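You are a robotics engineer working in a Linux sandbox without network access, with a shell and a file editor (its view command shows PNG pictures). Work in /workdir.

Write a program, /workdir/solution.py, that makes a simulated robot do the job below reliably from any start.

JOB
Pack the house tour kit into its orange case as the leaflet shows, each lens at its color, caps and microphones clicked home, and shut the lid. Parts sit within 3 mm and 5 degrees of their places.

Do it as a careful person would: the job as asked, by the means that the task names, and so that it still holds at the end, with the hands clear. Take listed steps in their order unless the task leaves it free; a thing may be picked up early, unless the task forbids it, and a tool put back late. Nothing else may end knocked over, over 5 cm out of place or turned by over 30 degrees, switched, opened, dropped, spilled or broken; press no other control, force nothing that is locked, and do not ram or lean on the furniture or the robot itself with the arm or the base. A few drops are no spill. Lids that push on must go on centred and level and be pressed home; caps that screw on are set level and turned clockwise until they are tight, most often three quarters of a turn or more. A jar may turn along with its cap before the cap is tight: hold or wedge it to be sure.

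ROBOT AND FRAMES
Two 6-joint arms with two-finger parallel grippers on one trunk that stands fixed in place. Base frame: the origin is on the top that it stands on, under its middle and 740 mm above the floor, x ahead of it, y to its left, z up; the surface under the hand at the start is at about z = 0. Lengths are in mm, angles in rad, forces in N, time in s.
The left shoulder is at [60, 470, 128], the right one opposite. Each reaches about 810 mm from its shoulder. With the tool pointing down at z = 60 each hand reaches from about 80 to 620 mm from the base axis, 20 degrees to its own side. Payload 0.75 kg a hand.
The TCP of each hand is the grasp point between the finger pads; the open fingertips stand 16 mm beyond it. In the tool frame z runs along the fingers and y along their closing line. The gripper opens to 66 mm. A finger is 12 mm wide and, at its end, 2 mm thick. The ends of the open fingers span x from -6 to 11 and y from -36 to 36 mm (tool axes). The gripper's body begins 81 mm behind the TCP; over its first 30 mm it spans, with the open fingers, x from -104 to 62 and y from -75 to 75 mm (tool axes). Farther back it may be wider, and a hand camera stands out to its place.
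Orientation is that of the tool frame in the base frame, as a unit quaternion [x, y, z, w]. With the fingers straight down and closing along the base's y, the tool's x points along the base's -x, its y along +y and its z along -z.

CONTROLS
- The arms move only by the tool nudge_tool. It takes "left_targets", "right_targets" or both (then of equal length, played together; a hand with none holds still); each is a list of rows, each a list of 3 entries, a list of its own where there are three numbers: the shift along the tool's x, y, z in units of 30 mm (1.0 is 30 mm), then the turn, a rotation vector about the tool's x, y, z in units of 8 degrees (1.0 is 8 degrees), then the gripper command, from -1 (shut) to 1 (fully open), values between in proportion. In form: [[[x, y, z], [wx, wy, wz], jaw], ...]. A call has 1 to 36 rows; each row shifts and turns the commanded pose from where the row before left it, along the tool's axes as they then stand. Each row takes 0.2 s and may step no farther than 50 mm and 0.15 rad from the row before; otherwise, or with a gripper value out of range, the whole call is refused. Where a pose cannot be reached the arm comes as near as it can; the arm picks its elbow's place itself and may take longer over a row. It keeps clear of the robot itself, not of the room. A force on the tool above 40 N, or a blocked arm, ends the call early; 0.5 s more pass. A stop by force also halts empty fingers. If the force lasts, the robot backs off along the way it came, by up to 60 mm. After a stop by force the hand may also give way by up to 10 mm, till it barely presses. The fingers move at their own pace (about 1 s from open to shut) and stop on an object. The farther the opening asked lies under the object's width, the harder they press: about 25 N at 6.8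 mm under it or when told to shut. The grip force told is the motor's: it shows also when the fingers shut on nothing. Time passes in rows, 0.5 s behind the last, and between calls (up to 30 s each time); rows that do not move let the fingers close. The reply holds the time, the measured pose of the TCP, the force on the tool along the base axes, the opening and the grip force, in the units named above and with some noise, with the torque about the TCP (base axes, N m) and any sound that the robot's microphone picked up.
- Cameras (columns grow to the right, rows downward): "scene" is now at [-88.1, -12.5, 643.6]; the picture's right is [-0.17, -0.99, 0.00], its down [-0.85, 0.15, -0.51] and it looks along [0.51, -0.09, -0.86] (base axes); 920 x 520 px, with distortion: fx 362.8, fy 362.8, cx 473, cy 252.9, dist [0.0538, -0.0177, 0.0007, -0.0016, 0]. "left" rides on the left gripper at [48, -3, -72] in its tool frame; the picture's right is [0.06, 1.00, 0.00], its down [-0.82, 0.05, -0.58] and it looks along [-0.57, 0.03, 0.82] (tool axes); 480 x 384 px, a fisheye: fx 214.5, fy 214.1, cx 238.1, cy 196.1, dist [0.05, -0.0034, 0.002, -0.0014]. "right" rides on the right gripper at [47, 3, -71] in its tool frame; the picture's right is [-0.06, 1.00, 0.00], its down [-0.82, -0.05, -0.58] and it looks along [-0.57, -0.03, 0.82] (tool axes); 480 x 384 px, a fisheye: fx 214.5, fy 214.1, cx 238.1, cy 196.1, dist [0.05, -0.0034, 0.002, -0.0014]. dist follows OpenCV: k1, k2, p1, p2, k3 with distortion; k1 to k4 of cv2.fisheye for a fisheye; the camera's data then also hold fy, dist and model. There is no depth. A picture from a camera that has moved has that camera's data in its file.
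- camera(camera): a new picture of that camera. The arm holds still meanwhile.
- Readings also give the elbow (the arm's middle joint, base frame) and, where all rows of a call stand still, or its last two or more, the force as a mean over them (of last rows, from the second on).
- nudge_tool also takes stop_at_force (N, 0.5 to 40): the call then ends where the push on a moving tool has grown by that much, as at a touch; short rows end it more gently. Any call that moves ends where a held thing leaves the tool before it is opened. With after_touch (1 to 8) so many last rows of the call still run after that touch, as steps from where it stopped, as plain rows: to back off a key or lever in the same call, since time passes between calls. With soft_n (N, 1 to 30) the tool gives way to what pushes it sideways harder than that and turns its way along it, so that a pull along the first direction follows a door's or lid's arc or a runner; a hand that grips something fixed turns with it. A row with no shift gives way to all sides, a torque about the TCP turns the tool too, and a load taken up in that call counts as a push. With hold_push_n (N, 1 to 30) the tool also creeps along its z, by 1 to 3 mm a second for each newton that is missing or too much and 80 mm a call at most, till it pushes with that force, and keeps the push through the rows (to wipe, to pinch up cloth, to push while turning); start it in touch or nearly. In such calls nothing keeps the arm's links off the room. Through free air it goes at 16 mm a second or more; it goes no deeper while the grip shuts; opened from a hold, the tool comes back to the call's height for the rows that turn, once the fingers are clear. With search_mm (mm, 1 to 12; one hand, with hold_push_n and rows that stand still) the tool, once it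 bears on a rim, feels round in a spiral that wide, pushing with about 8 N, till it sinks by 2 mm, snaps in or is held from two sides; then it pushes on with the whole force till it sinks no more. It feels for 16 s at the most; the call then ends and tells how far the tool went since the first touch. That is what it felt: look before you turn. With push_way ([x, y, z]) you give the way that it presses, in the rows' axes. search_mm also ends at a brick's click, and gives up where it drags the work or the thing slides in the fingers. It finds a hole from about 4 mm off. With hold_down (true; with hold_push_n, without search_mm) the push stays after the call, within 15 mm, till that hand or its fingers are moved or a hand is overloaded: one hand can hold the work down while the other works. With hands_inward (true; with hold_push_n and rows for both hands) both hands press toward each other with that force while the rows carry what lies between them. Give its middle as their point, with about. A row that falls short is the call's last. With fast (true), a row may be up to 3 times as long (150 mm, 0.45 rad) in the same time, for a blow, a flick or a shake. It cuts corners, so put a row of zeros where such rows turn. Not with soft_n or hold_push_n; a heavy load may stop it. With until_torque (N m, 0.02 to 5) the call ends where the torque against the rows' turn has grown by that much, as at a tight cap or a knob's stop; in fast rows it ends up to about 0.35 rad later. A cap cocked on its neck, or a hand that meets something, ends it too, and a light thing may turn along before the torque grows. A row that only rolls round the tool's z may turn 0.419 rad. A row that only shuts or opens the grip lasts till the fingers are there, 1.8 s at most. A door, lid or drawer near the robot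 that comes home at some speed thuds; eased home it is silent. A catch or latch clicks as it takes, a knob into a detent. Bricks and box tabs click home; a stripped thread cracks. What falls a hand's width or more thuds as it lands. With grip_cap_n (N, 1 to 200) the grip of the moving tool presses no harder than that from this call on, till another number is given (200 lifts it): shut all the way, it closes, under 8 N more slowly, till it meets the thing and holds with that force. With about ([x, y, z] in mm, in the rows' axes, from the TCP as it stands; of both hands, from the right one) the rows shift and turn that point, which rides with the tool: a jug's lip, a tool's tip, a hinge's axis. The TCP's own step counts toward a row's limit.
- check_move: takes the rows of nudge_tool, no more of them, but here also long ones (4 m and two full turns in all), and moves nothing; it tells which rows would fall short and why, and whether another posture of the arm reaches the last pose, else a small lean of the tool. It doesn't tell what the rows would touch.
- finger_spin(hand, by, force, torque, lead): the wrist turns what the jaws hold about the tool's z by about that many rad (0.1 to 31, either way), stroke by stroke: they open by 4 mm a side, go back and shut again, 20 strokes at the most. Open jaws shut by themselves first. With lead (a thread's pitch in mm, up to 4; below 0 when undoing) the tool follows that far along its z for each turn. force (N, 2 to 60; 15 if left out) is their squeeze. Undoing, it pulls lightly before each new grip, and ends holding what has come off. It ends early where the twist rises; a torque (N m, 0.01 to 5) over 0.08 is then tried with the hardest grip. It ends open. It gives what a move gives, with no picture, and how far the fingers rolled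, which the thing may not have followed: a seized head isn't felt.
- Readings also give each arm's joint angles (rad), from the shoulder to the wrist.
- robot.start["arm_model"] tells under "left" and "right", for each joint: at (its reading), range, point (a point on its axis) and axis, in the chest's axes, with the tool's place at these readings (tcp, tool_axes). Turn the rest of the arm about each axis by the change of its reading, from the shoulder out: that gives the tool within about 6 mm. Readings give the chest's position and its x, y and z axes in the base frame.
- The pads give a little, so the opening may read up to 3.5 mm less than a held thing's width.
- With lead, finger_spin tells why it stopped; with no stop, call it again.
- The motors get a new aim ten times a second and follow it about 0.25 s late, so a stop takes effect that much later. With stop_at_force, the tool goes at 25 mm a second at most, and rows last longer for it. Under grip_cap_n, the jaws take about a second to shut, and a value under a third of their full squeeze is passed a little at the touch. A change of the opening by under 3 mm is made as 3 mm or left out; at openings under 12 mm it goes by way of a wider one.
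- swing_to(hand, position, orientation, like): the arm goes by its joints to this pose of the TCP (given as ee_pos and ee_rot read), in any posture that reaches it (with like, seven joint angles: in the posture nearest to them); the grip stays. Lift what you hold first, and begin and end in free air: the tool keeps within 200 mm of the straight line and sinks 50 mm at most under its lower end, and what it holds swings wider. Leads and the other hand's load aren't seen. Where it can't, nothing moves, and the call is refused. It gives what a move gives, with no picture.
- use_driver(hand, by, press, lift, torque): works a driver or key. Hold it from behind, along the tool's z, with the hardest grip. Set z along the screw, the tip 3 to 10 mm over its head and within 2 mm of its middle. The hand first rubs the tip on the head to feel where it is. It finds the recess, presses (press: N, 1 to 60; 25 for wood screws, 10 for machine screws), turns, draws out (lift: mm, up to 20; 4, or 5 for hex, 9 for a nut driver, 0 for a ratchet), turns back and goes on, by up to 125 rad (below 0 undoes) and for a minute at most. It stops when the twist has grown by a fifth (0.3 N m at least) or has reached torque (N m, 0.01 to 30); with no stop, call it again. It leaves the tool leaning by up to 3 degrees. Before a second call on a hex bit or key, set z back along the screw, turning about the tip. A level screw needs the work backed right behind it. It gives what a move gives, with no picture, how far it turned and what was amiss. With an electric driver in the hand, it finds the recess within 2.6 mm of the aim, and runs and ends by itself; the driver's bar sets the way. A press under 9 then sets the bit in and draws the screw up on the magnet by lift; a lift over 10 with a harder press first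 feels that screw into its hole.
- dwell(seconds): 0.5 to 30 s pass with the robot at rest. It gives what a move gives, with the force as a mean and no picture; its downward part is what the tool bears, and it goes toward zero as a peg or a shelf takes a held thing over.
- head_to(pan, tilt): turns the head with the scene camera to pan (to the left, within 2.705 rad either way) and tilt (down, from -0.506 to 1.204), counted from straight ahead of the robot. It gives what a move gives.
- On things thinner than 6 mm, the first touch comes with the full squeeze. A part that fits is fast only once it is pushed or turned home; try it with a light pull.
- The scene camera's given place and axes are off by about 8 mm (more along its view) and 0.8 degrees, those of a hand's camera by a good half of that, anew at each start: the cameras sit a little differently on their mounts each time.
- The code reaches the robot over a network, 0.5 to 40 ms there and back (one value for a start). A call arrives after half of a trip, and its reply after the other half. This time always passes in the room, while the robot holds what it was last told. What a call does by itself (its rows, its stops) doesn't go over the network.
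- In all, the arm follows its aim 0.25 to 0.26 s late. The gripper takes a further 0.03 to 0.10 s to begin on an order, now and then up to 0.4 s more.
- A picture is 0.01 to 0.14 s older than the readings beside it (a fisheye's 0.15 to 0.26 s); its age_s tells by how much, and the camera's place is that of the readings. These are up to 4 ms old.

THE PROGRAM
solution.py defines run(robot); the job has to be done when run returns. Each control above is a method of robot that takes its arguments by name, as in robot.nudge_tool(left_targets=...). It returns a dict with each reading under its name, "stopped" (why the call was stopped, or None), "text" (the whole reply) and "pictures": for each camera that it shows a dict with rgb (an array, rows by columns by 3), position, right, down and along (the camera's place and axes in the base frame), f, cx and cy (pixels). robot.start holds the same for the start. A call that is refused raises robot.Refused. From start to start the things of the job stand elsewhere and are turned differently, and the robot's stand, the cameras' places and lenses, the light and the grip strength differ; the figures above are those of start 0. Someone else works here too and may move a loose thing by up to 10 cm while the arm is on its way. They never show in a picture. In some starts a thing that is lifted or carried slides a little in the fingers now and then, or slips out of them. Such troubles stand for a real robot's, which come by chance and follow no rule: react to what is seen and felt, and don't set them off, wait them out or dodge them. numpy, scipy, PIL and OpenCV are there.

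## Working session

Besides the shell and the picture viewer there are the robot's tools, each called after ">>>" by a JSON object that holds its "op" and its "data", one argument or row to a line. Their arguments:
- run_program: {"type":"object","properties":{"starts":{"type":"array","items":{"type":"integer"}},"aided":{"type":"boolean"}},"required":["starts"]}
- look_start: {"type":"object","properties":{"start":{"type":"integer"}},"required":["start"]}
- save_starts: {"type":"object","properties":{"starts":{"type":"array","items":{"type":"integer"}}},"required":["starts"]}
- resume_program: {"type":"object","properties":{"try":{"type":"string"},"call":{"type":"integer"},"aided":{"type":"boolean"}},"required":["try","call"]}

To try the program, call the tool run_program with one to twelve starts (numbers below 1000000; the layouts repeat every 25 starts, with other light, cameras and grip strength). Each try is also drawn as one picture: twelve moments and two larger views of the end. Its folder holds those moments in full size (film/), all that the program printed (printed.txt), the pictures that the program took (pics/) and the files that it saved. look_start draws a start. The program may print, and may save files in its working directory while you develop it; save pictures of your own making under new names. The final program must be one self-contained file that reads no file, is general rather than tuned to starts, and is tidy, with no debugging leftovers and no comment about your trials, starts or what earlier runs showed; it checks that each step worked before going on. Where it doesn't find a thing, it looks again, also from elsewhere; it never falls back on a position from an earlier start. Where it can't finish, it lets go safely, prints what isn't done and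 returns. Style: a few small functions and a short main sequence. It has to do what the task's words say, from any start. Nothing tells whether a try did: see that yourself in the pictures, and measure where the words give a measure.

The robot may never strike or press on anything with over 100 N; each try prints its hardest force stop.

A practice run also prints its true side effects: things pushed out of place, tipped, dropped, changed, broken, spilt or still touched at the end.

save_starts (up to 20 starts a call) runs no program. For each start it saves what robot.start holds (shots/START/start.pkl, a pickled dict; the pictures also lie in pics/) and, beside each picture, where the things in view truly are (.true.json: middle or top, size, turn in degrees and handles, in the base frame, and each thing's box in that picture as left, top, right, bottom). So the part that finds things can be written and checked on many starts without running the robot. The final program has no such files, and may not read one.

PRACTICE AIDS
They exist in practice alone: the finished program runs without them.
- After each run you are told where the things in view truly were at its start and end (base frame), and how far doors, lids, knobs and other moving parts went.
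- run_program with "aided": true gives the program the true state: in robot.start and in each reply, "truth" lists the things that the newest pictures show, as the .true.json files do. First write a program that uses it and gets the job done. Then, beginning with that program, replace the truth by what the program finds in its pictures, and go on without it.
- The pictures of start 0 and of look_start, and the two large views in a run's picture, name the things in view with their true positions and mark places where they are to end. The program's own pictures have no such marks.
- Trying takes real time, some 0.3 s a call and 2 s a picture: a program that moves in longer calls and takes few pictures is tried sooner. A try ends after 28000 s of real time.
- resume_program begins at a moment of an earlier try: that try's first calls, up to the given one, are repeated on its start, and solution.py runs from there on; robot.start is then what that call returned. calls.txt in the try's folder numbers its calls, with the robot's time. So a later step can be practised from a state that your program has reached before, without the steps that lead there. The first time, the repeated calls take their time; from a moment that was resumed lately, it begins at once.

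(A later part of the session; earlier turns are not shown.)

```bash
cd /workdir && cat src/83_sliding* src/85_lid* src/90_main* build.py dev/hooks.py dev/x10.py
```

```text
# ---------------------------------------------------------------- making room by sliding the case

CASE_BALLS = np.pad(np.vstack([solid.edges[::7, :3] for solid in OPEN_CASE.solids[:2]]), ((0, 0), (0, 1)))
# Where the case is pinched, and how wide it is there: by the light, or else by the foam in front of its pocket.
BY_LIGHT, BY_FOAM = (shift(22, 8, 42), 22.0), (shift(5, -17, FOAM - 12), 28.0)
EASY, TIGHT, HOPELESS = 5.0, 11.0, 40.0                 # costs of a grip


def hardship(bench, task):
    """What the best grip costs to pick a loose part up, to put one into a place, or to shut the lid."""
    if task is LID:
        costs = lid_sweep(bench, np.linspace(LID_OPEN, 3 * DEG, 6))[0] / 2
    elif isinstance(task, Part):
        costs = picking_costs(bench, task)[0] + task.kind.awkwardness
    else:
        costs = placing_costs(bench, Part(task.kind, 1, None), task)[0] + task.kind.awkwardness
    return min(costs.min(), HOPELESS)


def free_ways(bench):
    """Rows of poses along which the case can slide without touching anything, the shortest first."""
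    steps = np.arange(-150, 151, 25)
    ends = grid(steps, steps, np.arange(-45, 46, 15) * DEG)
    others = Obstacles([*FIXED, bench.leaflet, bench.wall, *bench.loose], -np.inf)
    for end in sorted(ends, key=lambda end: length(end * (1, 1, 120))):
        x, y, yaw = np.linspace(0, end, 10).T
        way = bench.case.pose @ shift(x, y) @ turn(Z, yaw)
        gaps = others.gaps(way, CASE_BALLS).min(1)
        if gaps.min() >= min(gaps[0] - 1, 10):
            yield length(end * (1, 1, 120)), way


def case_handle(bench, way):
    """The arm, its pose in the case's frame and the width it pinches to slide the case along a way; or None."""
    spot, width = BY_LIGHT if any(place.kind is LIGHT for place in bench.filled) else BY_FOAM
    lean, spin = grid(range(-45, 46, 15), (0, 180)).T * DEG
    hands = spot @ turn(Y, lean) @ turn(Z, spin) @ DOWN @ inverse(AT_PINCH)
    heights = (FOAM + 8 - spot[Z, 3], HOVER)
    costs = np.max([[tool_costs(bench.imagined(pose, LID_OPEN), arm, pose @ hands, width + 10, heights)
                     for arm in bench.arms] for pose in way[::3]], 0)
    if costs.min() < 2 * TIGHT:
        which, best = np.unravel_index(costs.argmin(), costs.shape)
        return bench.arms[which], hands[best], width


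def slide_case(bench, way, arm, hand, width):
    """Pinch the case, and slide it along a way."""
    motion = inverse(way[0]) @ np.vstack([way[1:], way[-1:], way[-1:]])
    arm.grip(width + 10)
    bench.travel(arm, arm.joints_for(shift(z=HOVER) @ bench.case.pose @ hand), 20)
    see_case(bench, arm)
    goal = bench.case.pose @ hand
    arm.home_in(shift(z=18) @ goal, PINCH, 1.0)
    arm.sink(goal[Z, 3], 7, 4.0)
    sag = arm.sag.copy()
    try:
        if arm.tool[Z, 3] > goal[Z, 3] + 4 or not abs(arm.grip(0) - width) < 6:
            raise Setback("the grip missed the case")
        for pose in bench.case.pose @ motion:
            arm.follow([arm_joints(arm.sign, pose @ hand)], 8.0, rest=0)
            say('  slide', origin(arm.tool) - origin(pose @ hand), arm.opening, np.array(bench.robot.last[arm.side + '_wrist_force']))  #DBG
    finally:
        arm.sag = sag
        arm.follow([arm.joints])
        bench.case.pose = level(arm.tool @ inverse(hand))
        let_go(arm, width + 10)
    see_case(bench, arm)
    say('slid', untwist(inverse(way[-1]) @ bench.case.pose) * (1, 1, 1, 57, 57, 57))  #DBG


def roomier_spot(bench, tasks):
    """The arguments of slide_case that ease these tasks and hinder no other; None without need or way."""
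    needs = [hardship(bench, task) for task in tasks]
    if max(needs) < TIGHT:
        return None
    others = [task for task in (*bench.empty, *bench.loose, LID) if task not in tasks]
    allowed = [0] * len(tasks) + [max(hardship(bench, task), EASY) for task in others]
    best, plan = sum(needs) - 3, None
    for distance, way in free_ways(bench):
        cost, moved = distance / 120, bench.imagined(way[-1], LID_OPEN)
        for task, allowance in zip((*tasks, *others), allowed):
            if cost < best:
                cost += max(hardship(moved, task) - allowance, 0)
        if cost < best and (handle := case_handle(bench, way)):
            best, plan = cost, (way, *handle)
    return plan


def make_room(bench, *tasks):
    """Slide the case if these tasks are hard where it stands, and easier elsewhere."""
    if plan := roomier_spot(bench, tasks):
        say('SLIDE', untwist(inverse(plan[0][0]) @ plan[0][-1]) * (1, 1, 1, 57, 57, 57), plan[1].side, plan[3])  #DBG
        slide_case(bench, *plan)
# ---------------------------------------------------------------- the lid

TAB = shift(0, -194, 20)                # in the lid's frame; the fingers pinch it from both ends
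TAB_PIVOT = shift(3.5, 0, 11)           # the point of the tool frame that stays on the tab
LID_FRONT = (0, -70, FOAM + 28)         # where the shut lid is pressed, in the case's frame


def lid_sweep(bench, angles):
    """The cost, the arm and its tool's poses that best carry the tab through the lid's angles, leaning evenly."""
    leans = np.arange(-75, 76, 7.5) * DEG
    first, last, spin = grid(leans, leans, np.array([90, -90]) * DEG).T
    hands = bench.case.pose @ turn(X, np.linspace(first, last, len(angles))) @ turn(Z, spin) @ DOWN
    hands[..., :3, 3] = origin(lid_pose(bench.case.pose, angles) @ TAB)[:, None]
    tools, costs = hands @ inverse(TAB_PIVOT), np.zeros((2, len(spin)))
    for (angle, poses), (arm, cost) in itertools.product(zip(angles, tools), list(zip(bench.arms, costs))):
        heights, free = (0, 30) if angle in angles[[0, -1]] else (0,), np.isfinite(cost)
        then = bench.imagined(bench.case.pose, angle)
        cost[free] = np.maximum(cost[free], tool_costs(then, arm, poses[free], OPEN, heights))
    costs += 2 * abs(last - first + angles[-1] - angles[0])
    which, best = np.unravel_index(costs.argmin(), costs.shape)
    return costs.min(), bench.arms[which], tools[:, best]


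def pinch_tab(bench, arm, tool):
    """Pinch the open lid's tab with the tool at about this pose; gives how far off the tab was."""
    arm.grip(OPEN)
    bench.travel(arm, arm.joints_for(shift(z=30) @ tool))
    lid = bench.lid.pose
    seen, share = fit_edges(arm.look(), LID, lid, lid @ TAB, (4, 4, 4, 0.01, 0.01, 0.01), reaches=(8, 6, 4, 3, 2))
    off = (origin(seen @ TAB) - origin(lid @ TAB)) * (share > 0.35)
    say('lid', share, off)  #DBG
    arm.home_in(shift(*off + (0, 0, 10)) @ tool, origin(TAB_PIVOT), 1.5)
    arm.sink(tool[Z, 3] + off[Z], 6, 4.0)
    if arm.tool[Z, 3] > tool[Z, 3] + off[Z] + 5 or not 55 < arm.grip(0) < 62:
        let_go(arm, OPEN, 30)
        raise Setback("the grip missed the lid's tab")
    return off


def lower_lid(bench):
    """Ease the lid down by its tab, as far as a hand can follow it."""
    for lowest in (3, 10, 17, 25, 35, 50, 70):
        angles = np.linspace(LID_OPEN, lowest * DEG, 22)
        cost, arm, tools = lid_sweep(bench, angles)
        if np.isfinite(cost):
            break
    else:
        raise Setback("no hand can swing the lid")
    say('lowest', lowest, cost, arm.side)  #DBG
    tools = shift(*np.outer(pinch_tab(bench, arm, tools[0]), angles / LID_OPEN)) @ tools
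    clicks = arm.clicks
    try:
        for stretch in np.array_split(tools[1:], 3):
            arm.follow(arm_joints(arm.sign, stretch), 10.0, rest=1)
            bench.lid_angle = 0.0       # from here on it falls shut if it is let go
            say('lid', origin(arm.tool) - origin(stretch[-1]), arm.opening)  #DBG
        if lowest == 3 and arm.clicks == clicks:
            arm.sink(tools[-1, Z, 3] - 22, 14)
        say('lid end', origin(inverse(bench.case.pose) @ arm.tool @ TAB_PIVOT), arm.opening)  #DBG
    finally:
        let_go(arm, OPEN, 30)


def shut_lid(bench, clicks):
    """Lower the lid if it stands open, and press it until one more than so many clicks have been heard."""
    if bench.lid_angle:
        make_room(bench, LID)
        lower_lid(bench)
    if bench.clicks == clicks:
        press(bench, shift(*LID_FRONT), 25, 14)
    if bench.clicks == clicks:
        raise Setback("the lid does not click shut")
# ---------------------------------------------------------------- the job

def recover(bench):
    """After a setback: park the arms, look over the table, and put down what the hands hold."""
    for arm in bench.arms:
        if arm.held and arm.grip(0) < arm.held_width - 4:
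            bench.note_fall(arm.held.kind, origin(arm.tool))
            arm.held = None
        if effort(arm.joints, PARKED) > 90:
            arm.shunned.append(arm.joints)
            with contextlib.suppress(Setback):
                arm.rise(30)
            bench.park(arm)
            arm.reset_aim()
    if bench.scene_camera is not None:
        survey(bench)
    for arm in bench.arms:
        if arm.held:
            set_aside(bench, arm)


def persist(bench, step, *arguments, tries=8):
    """Do a step, again after each setback."""
    for attempt in range(tries):
        try:
            if attempt:
                recover(bench)
            return step(bench, *arguments)
        except (Setback, bench.robot.Refused) as setback:
            reason = str(setback)
            print(f"Setback: {reason}.")
    raise Failure(reason)


def pack(bench, place):
    """Bring a part to its place, changing the grip or the hand on the table where that is needed."""
    if may_lie_on_case(bench, place.kind):
        clear_case(bench, place)
    for _ in range(5):
        part = find(bench, place.kind)
        if part.kind in bench.fallen and part.kind.stripe:
            see_which_way_up(bench, part)
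        bench.letdowns.append(copy.copy(part))
        make_room(bench, part, place)
        move = next_move(bench, part, place)
        say('MOVE', place.kind.name, move.arm.side, move.width, 'packs' if move.packs else 'via' if move.hover == HOVER else 'FETCH', round(lean_of(move.part.pose @ move.grip) / DEG), bench.robot.t)  #DBG
        take(bench, move)
        bench.letdowns, bench.eyes = [], []
        if move.packs:
            break
        put_down(bench, move.arm, move.target)
        part.checked = move.hover == HOVER
    else:
        raise Setback(f"the {place.kind.name} was only moved about")
    home = insert(bench, move.arm, place, move.target)
    if not (home and place.clicks) and not sits_in(bench, move.arm, place):
        bench.note_fall(place.kind, origin(move.arm.tool))
        raise Setback(f"the {place.kind.name} does not sit in its place")
    bench.filled.append(place)
    if not home:
        persist(bench, press_home, place, tries=3)


def withdraw(bench):
    """Put down what the hands hold, and park the arms."""
    if any(arm.held for arm in bench.arms):
        recover(bench)
    for arm in bench.arms:
        bench.park(arm)


def run(robot):
    bench = Bench(robot)
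    try:
        persist(bench, get_ready, tries=3)
        for place in PLACES:
            if place.clicks and not any(other.x == place.x or (other.kind is CHARGER and place.kind is MIC) for other in bench.filled): continue  #DBG
            try: persist(bench, pack, place); continue  #DBG
            except Failure as failure: print('FAILED', place.kind.name, failure); persist(bench, withdraw); continue  #DBG
            persist(bench, pack, place)
        persist(bench, shut_lid, bench.clicks, tries=4)
        persist(bench, withdraw)
    except Failure as failure:
        left = [place.kind.name for place in bench.empty]
        print(f"Not done: {failure}. The lid is not shut; still to be packed: {', '.join(left) or 'nothing'}.")
        with contextlib.suppress(Failure):
            persist(bench, withdraw, tries=2)
import sys,glob
s='\n\n'.join(open(f).read() for f in sorted(glob.glob('/workdir/src/*.py')))
if len(sys.argv)==1: s=''.join(l for l in s.splitlines(True) if '#DBG' not in l)
for f in sys.argv[1:]: s+='\n\n'+open('/workdir/dev/'+f+'.py').read()
open('/workdir/solution.py','w').write(s); compile(s,'solution.py','exec'); print(len(s.splitlines()),'lines')

# ---------------------------------------------------------------- dev hooks
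import pickle, time, traceback, sys
np.set_printoptions(precision=2, suppress=True, linewidth=200)
LOG = []
class Tap:
    def __init__(s, robot):
        s.r = robot; s.start = robot.start; s.Refused = robot.Refused; s.n = 0; s.truth = robot.start.get('truth'); s.t = 0; s.last = None
    def __getattr__(s, name):
        f = getattr(s.r, name)
        def call(**k):
            t0 = time.time(); d = f(**k); s.n += 1; s.last = d
            if d.get('truth'): s.truth = d['truth']
            if name == 'camera' and k['camera'] == 'scene':
                shot = d['pictures']['scene']; LOG.append(dict(kind='scene', n=s.n, png=cv2.imencode('.png', np.asarray(shot['rgb']))[1], shot={k: v for k, v in shot.items() if k != 'rgb'}, truth=d.get('truth')))
            if s.n % 100 == 0: dump()
            s.t = d.get('t', s.t)
            LOG.append(dict(kind='call', n=s.n, name=name, real=time.time() - t0, args={a: (len(b) if 'targets' in a else b) for a, b in k.items()}, reply={a: b for a, b in d.items() if a != 'pictures'}))
            return d
        return call
_look = Arm.look
def look(arm):
    p = _look(arm); shot = arm.robot.last['pictures'][arm.side]; p.n = arm.robot.n
    LOG.append(dict(kind='pic', n=p.n, png=cv2.imencode('.png', np.asarray(shot['rgb']))[1], side=arm.side, shot={k: v for k, v in shot.items() if k != 'rgb'}, pose=p.pose, tool=arm.tool, readings=arm.readings, offsets=arm.offsets, mount=arm.mount, opening=arm.opening, tag=sys._getframe(1).f_code.co_name, held=arm.held and arm.held.name, hold=arm.hold, grasp=arm.hold, state=state(), truth=arm.robot.last.get('truth')))
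    return p
Arm.look = look
BENCH = []
_init = Bench.__init__
def _binit(b, robot): _init(b, robot); BENCH[:] = [b]
Bench.__init__ = _binit
def state():
    b = BENCH[0]; return dict(case=b.case.pose, leaflet=b.leaflet.pose, wall=b.wall.pose, lid=b.lid_angle, loose=[(p.name, p.quality, p.pose, p.checked) for p in b.loose], filled=[PLACES.index(p) for p in b.filled], scene=b.scene_camera)
def dump(): pickle.dump(LOG, open('log.pkl', 'wb'))
def truth_pose(t):
    return shift(*t['centre'][:2]) @ turn(Z, t['yaw'] * DEG)
TKINDS = {'blue lens': BLUE_LENS, 'green lens': GREEN_LENS, 'red lens': RED_LENS, 'microphone charger': CHARGER, 'camera battery': BATTERY, 'video light': LIGHT, 'tour camera': CAMERA, 'folded tripod': TRIPOD, 'lens cap': CAP, 'clip microphone': MIC}
def part_pose(t):
    T = truth_pose(t); k = TKINDS[t['name']]; c = {'folded tripod': (14.5, 0, 0), 'tour camera': (0, -4.5, 0)}.get(t['name'], (0, 0, 0))
    if t['tilt'] > 45: return T @ turn(Z, 180 * DEG) @ k.rests[1]
    return T @ shift(-c[0], -c[1], t['foot_top_z'][0])
def from_truth(bench, things):
    bench.leaflet.pose = shift(400, 330) @ turn(Z, -90 * DEG); bench.doubt[:] = 0
    for i, t in enumerate(things):
        if t['name'] == 'orange kit case': bench.case.pose = truth_pose(t)
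        elif t['name'] == 'leaflet': bench.leaflet.pose = truth_pose(t) @ shift(0, -96)
        elif t['name'] in TKINDS: bench.loose.append(Part(TKINDS[t['name']], 1, part_pose(t)))
def say(*a):
    line = f'[{CUR[0].n if CUR else 0}] ' + ' '.join(str(np.round(x, 1) if isinstance(x, np.ndarray) else round(float(x), 2) if isinstance(x, (float, np.floating)) else x) for x in a)
    if CUR: open('say.txt', 'a').write(line + '\n')
    elif VERBOSE: print(line)
def true_err(part):
    T = [t for t in (CUR[0].truth if CUR and CUR[0].truth else []) if t['name'] in TKINDS]
    if not T: return ''
    t = min(T, key=lambda t: length(np.array(t['centre']) - part.centre)); d = part.centre - t['centre']; m = 360 / len(part.kind.spins); D = part.pose @ inverse(part_pose(t))
    return f"E{'' if TKINDS[t['name']] is part.kind else '!' + t['name']} {d[0]:.0f} {d[1]:.0f} {d[2]:.0f} y{0 if part.kind.round else (np.arctan2(D[1, 0], D[0, 0]) / DEG + m / 2) % m - m / 2:.0f}" + (' TILT' if D[2, 2] < .9 else '')
CUR = []; VERBOSE = 0
def rel(case_pose, pose, seat):
    D = inverse(case_pose) @ pose; return np.r_[origin(D) - origin(seat), untwist(D @ inverse(seat))[3:] / DEG]
def true_rel(arm, seat, part=None):
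    part = part or arm.held; T = arm.robot.last.get('truth') or []; c = [t for t in T if t['name'] == 'orange kit case']; ps = [t for t in T if TKINDS.get(t['name']) is part.kind]
    if not c or not ps: return 'T?'
    C = truth_pose(c[0]); t = min(ps, key=lambda t: length(apply(inverse(C), np.array([t['centre']]))[0] - origin(seat) - (0, 0, 20)))
    d = apply(inverse(C), np.array([t['centre']]))[0] - apply(seat, part.kind.centre[None])[0]; m = 360 / len(part.kind.spins)
    return f"T {d[0]:.1f} {d[1]:.1f} z{t['foot_top_z'][0] - seat[2, 3]:.1f} yaw {0 if part.kind.round else (t['yaw'] - c[0]['yaw'] + m / 2) % m - m / 2:.0f} tilt {t['tilt']}"
def extra(text): return ' | '.join(l for l in text.split('\n') if not l.startswith(('t:', 'left_', 'right_', 'chest', 'head', 'left joints', 'right joints')))
_send = Arm.send
def send(arm, rows, **o):
    aim = arm.aim.copy(); r = _send(arm, rows, **o); LOG.append(dict(kind='aim', n=arm.robot.n, side=arm.side, aim=aim, q=arm.readings.copy(), off=arm.offsets)); return r
Arm.send = send
_run = run
def run(robot):
    global print
    robot = Tap(robot); CUR.append(robot); t0 = time.time(); real = print
    def print(*a, **k): say('PRINT', *a); real(*a, **k)
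    try: _run(robot)
    except Exception: say(traceback.format_exc()); real(traceback.format_exc()[-400:])
    real(robot.n, 'calls', round(robot.t), 's', round(time.time() - t0), 'real', round(time.process_time()), 'cpu'); dump()
_insert = insert; DROPS = {}
def insert(bench, arm, place, seat):
    rng = np.random.default_rng(int(abs(bench.case.pose[0, 3]) * 1000) + PLACES.index(place))
    if place in DROPS or rng.random() > RATE: DROPS[place] = 0; return _insert(bench, arm, place, seat)
    DROPS[place] = 1; on_case = rng.random() < 0.7; n = 300
    tool = bench.case.pose @ shift(z=place.depth + 30) @ seat @ inverse(arm.hold); c = origin(tool)
    if on_case: spots = c + np.c_[rng.uniform(-60, 60, (n, 2)), rng.uniform(0, 30, n)]; spots = spots[(abs(apply(inverse(bench.case.pose), spots)[:, :2]) < (125, 75)).all(1)]
    else: spots = np.c_[free_spots(bench, arm.held, 1)[int(arm.sign > 0)] + rng.uniform(-20, 20, (n, 2)), rng.uniform(80, 150, n)]
    n = len(spots); tools = shift(*spots.T) @ turn(Z, rng.uniform(-.5, .5, n) * (1 if on_case else 6)) @ turn(X, rng.uniform(-1, 1, n) * (.2 if on_case else .7)) @ shift(*-c) @ tool
    ok = np.flatnonzero(tool_costs(bench, arm, tools, OPEN, (-15, 0, 20)) < 12)
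    if not len(ok): return _insert(bench, arm, place, seat)
    bench.travel(arm, arm.joints_for(tools[ok[0]])); arm.grip(min(arm.opening + 25, OPEN)); say('FORCED', place.kind.name, 'case' if on_case else 'table')
    arm.jaw = 0; raise Setback('forced drop')
RATE = 0.45
_persist = persist
def persist(bench, step, *a, tries=8): return _persist(bench, step, *a, tries=min(tries, 5))
_clear = find_on_case
def find_on_case(bench, place):
    part = _clear(bench, place); C = [t for t in bench.robot.truth or [] if t['name'] == 'orange kit case']
    say('truth', [(apply(inverse(bench.case.pose), np.array([t['centre']], float))[0].round().tolist(), t['tilt']) for t in bench.robot.truth or [] if TKINDS.get(t['name']) is place.kind]); return part
```

```bash
cd /workdir && cat src/40_pictures* src/45_finding*; sed -n 92,112p src/50_arm.py
```

```text
# ---------------------------------------------------------------- pictures

class Picture:
    """A camera's picture with the camera's pose; blind marks the pixels that tell nothing."""

    def __init__(self, shot, pose=None):
        self.rgb = np.asarray(shot["rgb"], np.float32)
        self.focus = np.array([shot["f"], shot["fy"]])
        self.centre = np.array([shot["cx"], shot["cy"]])
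        self.dist = np.asarray(shot["dist"], float)
        self.fisheye = shot["model"] == "fisheye"
        self.pose = pose
        if pose is None:
            self.pose = shift(*shot["position"])
            axes = np.c_[shot["right"], shot["down"], shot["along"]]
            self.pose[:3, :3] = Rotation.from_matrix(axes).as_matrix()
        self.smooth = cv2.GaussianBlur(self.rgb, (0, 0), 0.7)
        self.blind = np.zeros(self.rgb.shape[:2], np.uint8)
        self.blind[:3] = self.blind[-3:] = self.blind[:, :3] = self.blind[:, -3:] = 1
        if self.fisheye:
            rows, columns = np.indices(self.blind.shape)
            self.blind[np.hypot(columns - columns.mean(), rows - rows.mean()) > 235] = 1

    @property
    def eye(self):
        return origin(self.pose)

    def project(self, points):
        x, y, z = np.moveaxis((points - self.eye) @ self.pose[:3, :3], -1, 0)
        k = self.dist
        if self.fisheye:
            radius = np.hypot(x, y) + 1e-9
            angle = np.arctan2(radius, z)
            scale = angle * np.polyval([k[3], k[2], k[1], k[0], 1], np.minimum(angle, 1.5) ** 2) / radius
            return np.stack([x * scale, y * scale], -1) * self.focus + self.centre
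        x, y = x / np.maximum(z, 1), y / np.maximum(z, 1)
        square = np.minimum(x * x + y * y, 4)
        scale = np.polyval([k[4], k[1], k[0], 1], square) + 2 * (k[2] * y + k[3] * x)
        return np.stack([x * scale + k[3] * square, y * scale + k[2] * square], -1) * self.focus + self.centre

    def far_points(self, pixels):
        """Points on the pixels' lines of sight: where these meet the table, or 2 m off."""
        undistort = cv2.fisheye.undistortPoints if self.fisheye else cv2.undistortPoints
        scaled = (np.reshape(pixels, (-1, 1, 2)) - self.centre) / self.focus
        sight = unit(rotate(self.pose, at_height(undistort(scaled, np.eye(3), self.dist)[:, 0], 1)))
        return self.eye + sight * self.eye[Z] / np.maximum(-sight[:, Z:], self.eye[Z] / 2000)

    def covered(self, bodies, margin):
        """The pixels that are blind or that show one of the bodies, grown by margin."""
        height, width = self.blind.shape
        points = self.far_points(grid(np.arange(1, height, 3), np.arange(1, width, 3))[:, ::-1])
        hidden = np.any([np.zeros(len(points))] + [body.hides(points, self.eye, margin) for body in bodies], 0)
        hidden = hidden.reshape((height + 1) // 3, -1).astype(np.uint8)
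        return cv2.resize(hidden, (width, height), interpolation=cv2.INTER_NEAREST) | self.blind

    def lookup(self, image, pixels):
        column, row = np.moveaxis(np.rint(pixels).astype(int), -1, 0)
        return image[row.clip(0, image.shape[0] - 1), column.clip(0, image.shape[1] - 1)]

    def sees(self, points):
        return self.lookup(self.blind, self.project(points)) == 0

    def across(self, points, along):
        """The pixels of edge points and the picture's direction across the edge at each."""
        pixels = self.project(points)
        return pixels, unit(self.project(points + 0.2 * along) - pixels)[..., ::-1] * (1, -1)

    def contrast(self, points, along, masked=True):
        """How plainly the picture shows edges at the points: a mean along the last axis."""
        soft = cv2.GaussianBlur(np.log(self.rgb + 10), (0, 0), 1.5)
        counted = 1 - self.blind[..., None] * masked
        soft_x, soft_y = cv2.Sobel(soft, -1, 1, 0) * counted, cv2.Sobel(soft, -1, 0, 1) * counted
        pixels, normal = self.across(points, along)
        slope = self.lookup(soft_x, pixels) * normal[..., :1] + self.lookup(soft_y, pixels) * normal[..., 1:]
        return np.sqrt(np.minimum(length(slope), 1.0)).mean(-1)

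    def nearest_edges(self, points, along, reach):
        """The picture's edges within reach (pixels) of edge points: pixels, normals, strengths."""
        pixels, normal = self.across(points, along)
        offsets = np.arange(-reach - 1, reach + 1.01, 0.5)
        profile = 0
        for aside in (-1, 0, 1):
            line = (pixels + aside * normal[:, ::-1] * (1, -1))[:, None] + offsets[:, None] * normal[:, None]
            profile += cv2.remap(self.smooth, line.astype(np.float32), None, cv2.INTER_CUBIC) / 3
        slope = length(profile[:, 2:] - profile[:, :-2])
        before, here, after = slope[:, :-2], slope[:, 1:-1], slope[:, 2:]
        offsets = offsets[2:-2]
        merit = ((here >= before) & (here >= after)) * np.sqrt(here) * np.exp(-0.5 * (offsets / reach) ** 2)
        best = np.arange(len(pixels)), merit.argmax(1)
        between = (before - after)[best] / np.minimum((before - 2 * here + after)[best], -1e-6) / 4
        found = pixels + (offsets[best[1]] + between.clip(-0.25, 0.25))[:, None] * normal
        return found, normal, here[best] * (merit[best] > 0)


def visible_outline(picture, shape, pose, blockers):
    """The edge points of a shape at a pose, and their directions, that the picture can show."""
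    points, along = shape.outline(origin(inverse(pose) @ picture.pose))
    points, along = apply(pose, points), rotate(pose, along)
    shown = picture.sees(points)
    for blocker in blockers:
        shown[shown] = ~blocker.hides(points[shown], picture.eye)
    return points[shown], along[shown]


def search_edges(picture, shape, pose, pivot, twists, blockers=()):
    """Among the twists of the pose about pivot, the pose whose edges show best."""
    points, along = visible_outline(picture, shape, pose, blockers)
    if len(points) < 12:
        return pose
    every = slice(None, None, 1 + len(points) // 160)
    moves = pivot @ twist(twists) @ inverse(pivot)
    return moves[picture.contrast(apply(moves, points[every]), rotate(moves, along[every])).argmax()] @ pose


def fit_edges(picture, shape, expected, pivot, spread, blockers=(), guess=None, reaches=(6, 4, 3, 2, 2)):
    """Fit a shape's pose to the picture's edges; spread tells how far it may twist about pivot.

    Gives the pose and the share of its visible edges that the picture bears out.
    """
    back = inverse(pivot)
    pose = expected if guess is None else guess
    six = untwist(back @ pose @ inverse(expected) @ pivot)
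    for reach in reaches:
        points, along = visible_outline(picture, shape, pose, blockers)
        if len(points) < 12:
            return expected, 0.0
        found, normal, strength = picture.nearest_edges(points, along, reach)
        local = apply(back @ expected @ inverse(pose), points)
        weight = length(along) * np.minimum(strength / 8, 1) * min(1, (60 / len(points)) ** 0.5)

        def gaps(six):
            return dot(picture.project(apply(pivot @ twist(six), local)) - found, normal)

        six = solve(lambda six: gaps(six) * weight * 6 / reach, spread, six, 1.5 * weight + 1e-6, 3)
        pose = pivot @ twist(six) @ back @ expected
    return pose, np.average((abs(gaps(six)) < 0.8) & (strength > 3), weights=length(along))
# ---------------------------------------------------------------- finding things by colour and shape

# Greenness, warmth and lightness of each colour: logarithms of ratios, the last two against the table.
TINTS = {"dark": (0, -0.03, -0.7), "grey": (0, 0, -0.1), "white": (0.01, 0.09, 0.4), "yellow": (0.46, 1.37, 0),
         "teal": (0.32, -0.62, -0.25), "blue": (0.05, -1.3, -0.1), "green": (0.78, -0.07, -0.15),
         "red": (-0.55, 1.6, -0.4), "cyan": (0.2, -0.8, 0.6), "orange": (-0.08, 1.3, 0),
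         "glass": (-0.03, -0.75, -1.2), "navy": (-0.06, -0.7, -0.4)}
TO_TINTS = np.float32([(-0.5, 1, -0.5), (1, 0, -1), (1 / 3, 1 / 3, 1 / 3)]).T       # from log red, green, blue
Match = collections.namedtuple("Match", "quality pose")


def weighed(tints):
    """Tints scaled so that equal differences tell about equally much."""
    scaled = np.asarray(tints, np.float32) * np.float32((1, 0.5, 0.13))
    return scaled / np.sqrt(np.maximum(length(scaled[..., :2]) / 0.22, 1))[..., None]


def correlate(image, template):
    return cv2.matchTemplate(image.astype(np.float32), template.astype(np.float32), cv2.TM_CCORR)


class Colours:
    """How each pixel of a picture differs from the green table round it; known bodies are left out."""

    def __init__(self, picture, known=(), margin=3):
        self.picture = picture
        tints = np.log(picture.smooth + 8) @ TO_TINTS
        greenness, warmth, _ = cv2.split(cv2.GaussianBlur(tints, (0, 0), 1.5))
        table = (abs(greenness - 0.19) < 0.09) & (abs(warmth) < 0.65) & (picture.blind == 0)
        table &= abs(warmth - np.median(np.r_[warmth[table], 0])) < 0.3
        share = (table + np.float32(1e-4))[..., None]
        usual = (tints * share ** 2).sum((0, 1)) / (share ** 2).sum()
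        local = cv2.blur(np.where(table[..., None], tints, usual) * share, (61, 61))
        local /= cv2.blur(share, (61, 61))[..., None]
        self.table = (usual[0], 0, 0)
        self.excess = weighed(tints - usual * (0, 1, 0) - local * (0, 0, 1))
        self.excess -= weighed(local * (1, 1, 0) - usual * (0, 1, 0))
        glare = (picture.smooth > (248, 200, -1)).all(-1)
        self.excess[glare] = weighed(TINTS["white"]) - weighed(self.table)
        self.excess_if_yellow = self.excess.copy()
        self.excess_if_yellow[glare & (picture.smooth[..., 2] < 235)] = weighed(TINTS["yellow"]) - weighed(self.table)
        self.open = (picture.covered(known, margin) == 0).astype(np.float32)
        self.table_pixels = np.uint8(table)

    def within_table(self):
        """Leave out all that lies beyond the table's edges."""
        outlines = cv2.findContours(cv2.erode(self.table_pixels, np.ones((7, 7))), cv2.RETR_EXTERNAL, cv2.CHAIN_APPROX_SIMPLE)[0]
        large = [outline for outline in outlines if cv2.contourArea(outline) > 2000]
        inside = np.zeros_like(self.open)
        self.open *= cv2.fillConvexPoly(inside, cv2.convexHull(np.vstack(large)), 1) if large else inside
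        return self

    def sample(self, points, colour=None):
        """The excess over the table at a grid of points, and whether the picture is open there.

        Glare counts as white, or as yellow where that is the colour looked for.
        """
        pixels = self.picture.project(points).astype(np.float32)
        excess = self.excess_if_yellow if colour == "yellow" else self.excess
        return [cv2.remap(image, pixels, None, cv2.INTER_LINEAR) for image in (excess, self.open)]

    def bare(self, points):
        """How much a grid of points looks like the bare table, and how much like something else."""
        excess, open_ = self.sample(points)
        other = (length(excess) / 0.09 - 0.6).clip(0, 1)
        return (1 - other) * open_, other * open_

    def screen(self, shape, poses, cell, border):
        """A grid of points, cell apart and square to the sight, over the shape at all of the poses."""
        corners = apply(poses, shape.corners).reshape(-1, 3) - self.picture.eye
        sight = corners.mean(0)
        aside = unit(np.cross(sight, (1e-6, 0, 1)))
        axes = np.array([unit(np.cross(sight, aside)), aside]) * cell
        spread = abs(corners / (corners @ unit(sight)).clip(1)[:, None] @ axes.T).max(0) * length(sight) / cell ** 2
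        half = (spread + 1).astype(int).clip(0, 120) + border
        return self.picture.eye + sight + (np.moveaxis(np.indices(2 * half + 1), 0, -1) - half) @ axes

    def paint(self, shape, pose, screen):
        """The excess that the shape at a pose would give on a screen, and where it covers that."""
        eye = self.picture.eye
        local = apply(inverse(pose), np.vstack([screen.reshape(-1, 3), eye]))
        met = shape.first_met(local[:-1], local[-1]).reshape(screen.shape[:2])
        palette = np.exp(np.array([*(TINTS[prism.colour] for prism in shape.prisms), self.table]) @ inverse(TO_TINTS))
        pixel = length(screen.mean((0, 1)) - eye) / self.picture.focus[0] / length(screen[0, 1] - screen[0, 0])
        blurred = cv2.GaussianBlur(palette[met], (0, 0), np.hypot(1.1 * pixel, 0.4))
        return weighed(np.log(blurred) @ TO_TINTS) - weighed(self.table), np.uint8(met >= 0)

    def match(self, shape, poses, reach, cell):
        """For each of the poses, the best match of the shape within reach (mm) of it, sideways.

        The quality is 1 where all of the shape shows in its colours with the table all round it.
        """
        rim, extra = 1 + int(np.cbrt((shape.high - shape.low).prod()) / 5 / cell), int(reach / cell)
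        screen = self.screen(shape, poses, cell, rim + extra)
        excess, open_ = self.sample(screen, shape.prisms[0].colour)
        excess *= open_[..., None]
        sights = screen - self.picture.eye
        sight, (rows, columns) = sights.mean((0, 1)), np.array(open_.shape) - 2 * extra
        matches = []
        for pose in poses:
            template, covered = self.paint(shape, pose, screen[extra:, extra:][:rows, :columns])
            window = cv2.dilate(covered, cv2.getStructuringElement(cv2.MORPH_ELLIPSE, (2 * rim + 1,) * 2))
            quality = 2 * correlate(excess, template) / (
                correlate(dot(excess, excess), window) + correlate(0.25 + 0.75 * open_, dot(template, template)) + 1e-6)
            row, column = np.unravel_index(quality.argmax(), quality.shape)
            toward = sights[row + rows // 2, column + columns // 2]
            matches.append(Match(quality.max(), shift(*(toward * sight[Z] / min(toward[Z], -1) - sight)[:2]) @ pose))
        return sorted(matches, key=lambda match: -match.quality)

    def refine(self, shape, pose, reach, cell, turning=7.5):
        """The best match near a pose, within reach (mm) and turning (degrees) of it."""
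        for step, near in ((turning / 1.5, reach), (turning / 4, 3 * cell)):
            pivot = shift(*apply(pose, shape.corners).mean(0))
            poses = pivot @ turn(Z, np.array([-1, 0, 1] if turning else [0]) * step * DEG) @ inverse(pivot) @ pose
            quality, pose = self.match(shape, poses, near, cell)[0]
        return Match(quality, pose)

    def blobs(self):
        """Spots on the table where something shows that is not known."""
        xs, ys = np.arange(-160, 760, 4), np.arange(-660, 661, 4)
        points = grid(xs, ys, [12]).reshape(len(xs), len(ys), 3)
        table, other = self.bare(points)
        something = cv2.GaussianBlur(other, (0, 0), 2.0)
        something *= cv2.blur(table, (41, 41)) > cv2.blur(other, (41, 41))
        something *= length(points - self.picture.eye) < 2.2 * self.picture.eye[Z]
        spots = []
        while something.max() > 0.4 and len(spots) < 50:
            row, column = np.unravel_index(something.argmax(), something.shape)
            spots.append(points[row, column])
            cv2.circle(something, (int(column), int(row)), 9, 0, -1)
        return spots


def best_of(matches):
    return max(matches, key=lambda match: match.quality)


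def poses_at(kind, rest, spot):
    """The poses, 15 degrees apart, that a part can have at a spot when it lies in this rest."""
    spins = len(kind.spins) if abs(rest[Z, Z]) > 0.9 else 1
    return shift(*spot[:2]) @ turn(Z, np.arange(0, 360 / spins, 15) * DEG) @ rest


def find_case(picture):
    """The open case's pose according to a picture of the whole table, and how well it is borne out."""
    colours = Colours(picture, FIXED)
    pose = best_of(colours.match(OPEN_CASE, shift(*spot) @ turn(Z, np.arange(0, 360, 15) * DEG), 120, 12)[0]
                   for spot in grid((200, 400), (-220, 0, 220))).pose
    quality, pose = colours.refine(OPEN_CASE, pose, 40, 4, turning=15)
    steps = np.arange(-12, 13, 2)
    pose = search_edges(picture, FOAM_TOP, pose, pose, grid(steps, steps, [0], [0], [0], np.arange(-5, 6) * DEG))
    lid = Body("lid", LID, lid_pose(pose, LID_OPEN))
    return Match(quality, fit_edges(picture, FOAM_TOP, pose, pose, (10, 10, 0, 0, 0, 0.05), [lid], None, (3, 2, 2))[0])


def find_leaflet(picture, known):
    """The pose of the leaflet, which stands across the table."""
    colours = Colours(picture, known, 8)
    pose = best_of(colours.match(LEAFLET_FOOT, shift(*spot) @ turn(Z, np.arange(-102, -77, 4) * DEG), 64, 6)[0]
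                   for spot in grid((350, 450, 550), np.arange(-400, 401, 100))).pose
    pose = colours.refine(LEAFLET_FOOT, pose, 30, 3, turning=3).pose
    return fit_edges(picture, LEAFLET, pose, pose, (10, 10, 0, 0, 0, 0.03), known, reaches=(6, 4, 3, 2))[0]


def fit_on_table(picture, part, pose, blockers):
    """Fit the pose of a part that lies on the table to a picture's edges."""
    pivot, turning = shift(*apply(pose, part.kind.centre[None])[0]), not part.kind.stands_round(pose)
    return fit_edges(picture, part.shape, pose, pivot, (3, 3, 0.3, 0.003, 0.003, 0.05 * turning), blockers)


def find_parts(picture, known, kinds, tumbled):
    """What may lie on the table in a picture: parts of these kinds, those of the tumbled kinds on any side."""
    colours, parts = Colours(picture, known, 5).within_table(), []
    for spot in colours.blobs():
        matches = []
        for kind in kinds:
            for i in range(len(kind.rests)) if kind in tumbled else [kind.usual]:
                quality, pose = colours.match(kind.shape, poses_at(kind, kind.rests[i], spot), 30, 2.5)[0]
                matches.append((quality, pose, kind, 1.0 if i == kind.usual else 0.94))
        for quality, pose, kind, trust in sorted(matches, key=lambda match: -match[0] * match[3])[:3]:
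            if quality > 0.5:
                turning = 7.5 * (not kind.stands_round(pose))
                part = Part(kind, *colours.refine(kind.shape, pose, 9, 1.5, turning), picture.eye)
                part.quality = trust * (0.6 * part.quality + 0.4 * fit_on_table(picture, part, part.pose, known)[1])
                parts.append(part)
    return [part for part in parts if part.quality > 0.6]


def locate(picture, part, others):
    """The best match, by colours and edges, of a part near its pose; also turned by right angles, if clearly better."""
    colours, middle = Colours(picture, others), shift(*apply(part.pose, part.kind.middle[None])[0])
    turns = 4 // min(len(part.kind.spins), 4) if abs(part.pose[Z, Z]) > 0.9 else 4
    turned = middle @ turn(Z, np.arange(turns) * 90 * DEG) @ inverse(middle) @ part.pose
    guesses = [colours.refine(part.shape, pose, 20, 1.0, 7.5 * (turns > 1)).pose for pose in turned]
    matches = []
    for i, guess in enumerate([part.pose, *guesses]):
        pose, share = fit_on_table(picture, part, guess, others)
        quality = colours.match(part.shape, pose[None], 2, 1.0)[0].quality
        matches.append(Match(0.7 * quality + 0.3 * share - 0.05 * (i > 1) * part.checked, pose))
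    return best_of(matches)


def stripe_evidence(picture, kind, pose):
    """How plainly a picture shows the stripe of a part at a pose: below 0 if it fails to, 0 if it cannot."""
    for face in pose @ kind.spins[:2]:
        lines = apply(face, kind.stripe.lines)
        if unit(picture.eye - lines[1, 0]) @ rotate(face, kind.stripe.normal) > 0.3 and picture.sees(lines).all():
            before, on, beyond = np.log(picture.lookup(picture.smooth, picture.project(lines)) + 8)
            return np.sqrt(np.median(dot(on - before, on - beyond)).clip(0)) - 0.06
    return 0.0
        """Joint angles for a pose (or a stack of poses) of the TCP; NaN beyond the joints' range."""
        joints = arm_joints(self.sign, tool)
        return np.where((self.slack(joints) > 0).all(-1, keepdims=True), joints, np.nan)

    def rows_to(self, aim, pace):
        """Rows for nudge_tool that take the aim straight through joint space, pace mm at a time."""
        for count in itertools.count(1):
            tools = arm_frames(self.sign, np.linspace(self.aim, aim, count + 1))[2]
            steps = untwist(inverse(tools[:-1]) @ tools[1:])
            if length(steps[:, :3]).max() <= pace and length(steps[:, 3:]).max() < 0.145:
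                break
        self.aim = aim
        jaw = 2 * self.jaw / OPEN - 1
        return [[(step[:3] / 30).tolist(), (step[3:] / (8 * DEG)).tolist(), jaw] for step in steps]

    def send(self, rows):
        for first in range(0, len(rows), 36):
            reply = self.robot.nudge_tool(**{self.side + "_targets": rows[first:first + 36]})
            self.read(reply)
            self.clicks += "snap" in reply["text"] or "click" in reply["text"]
            if 'heard' in reply['text']: say('HEARD', extra(reply['text']))  #DBG
```

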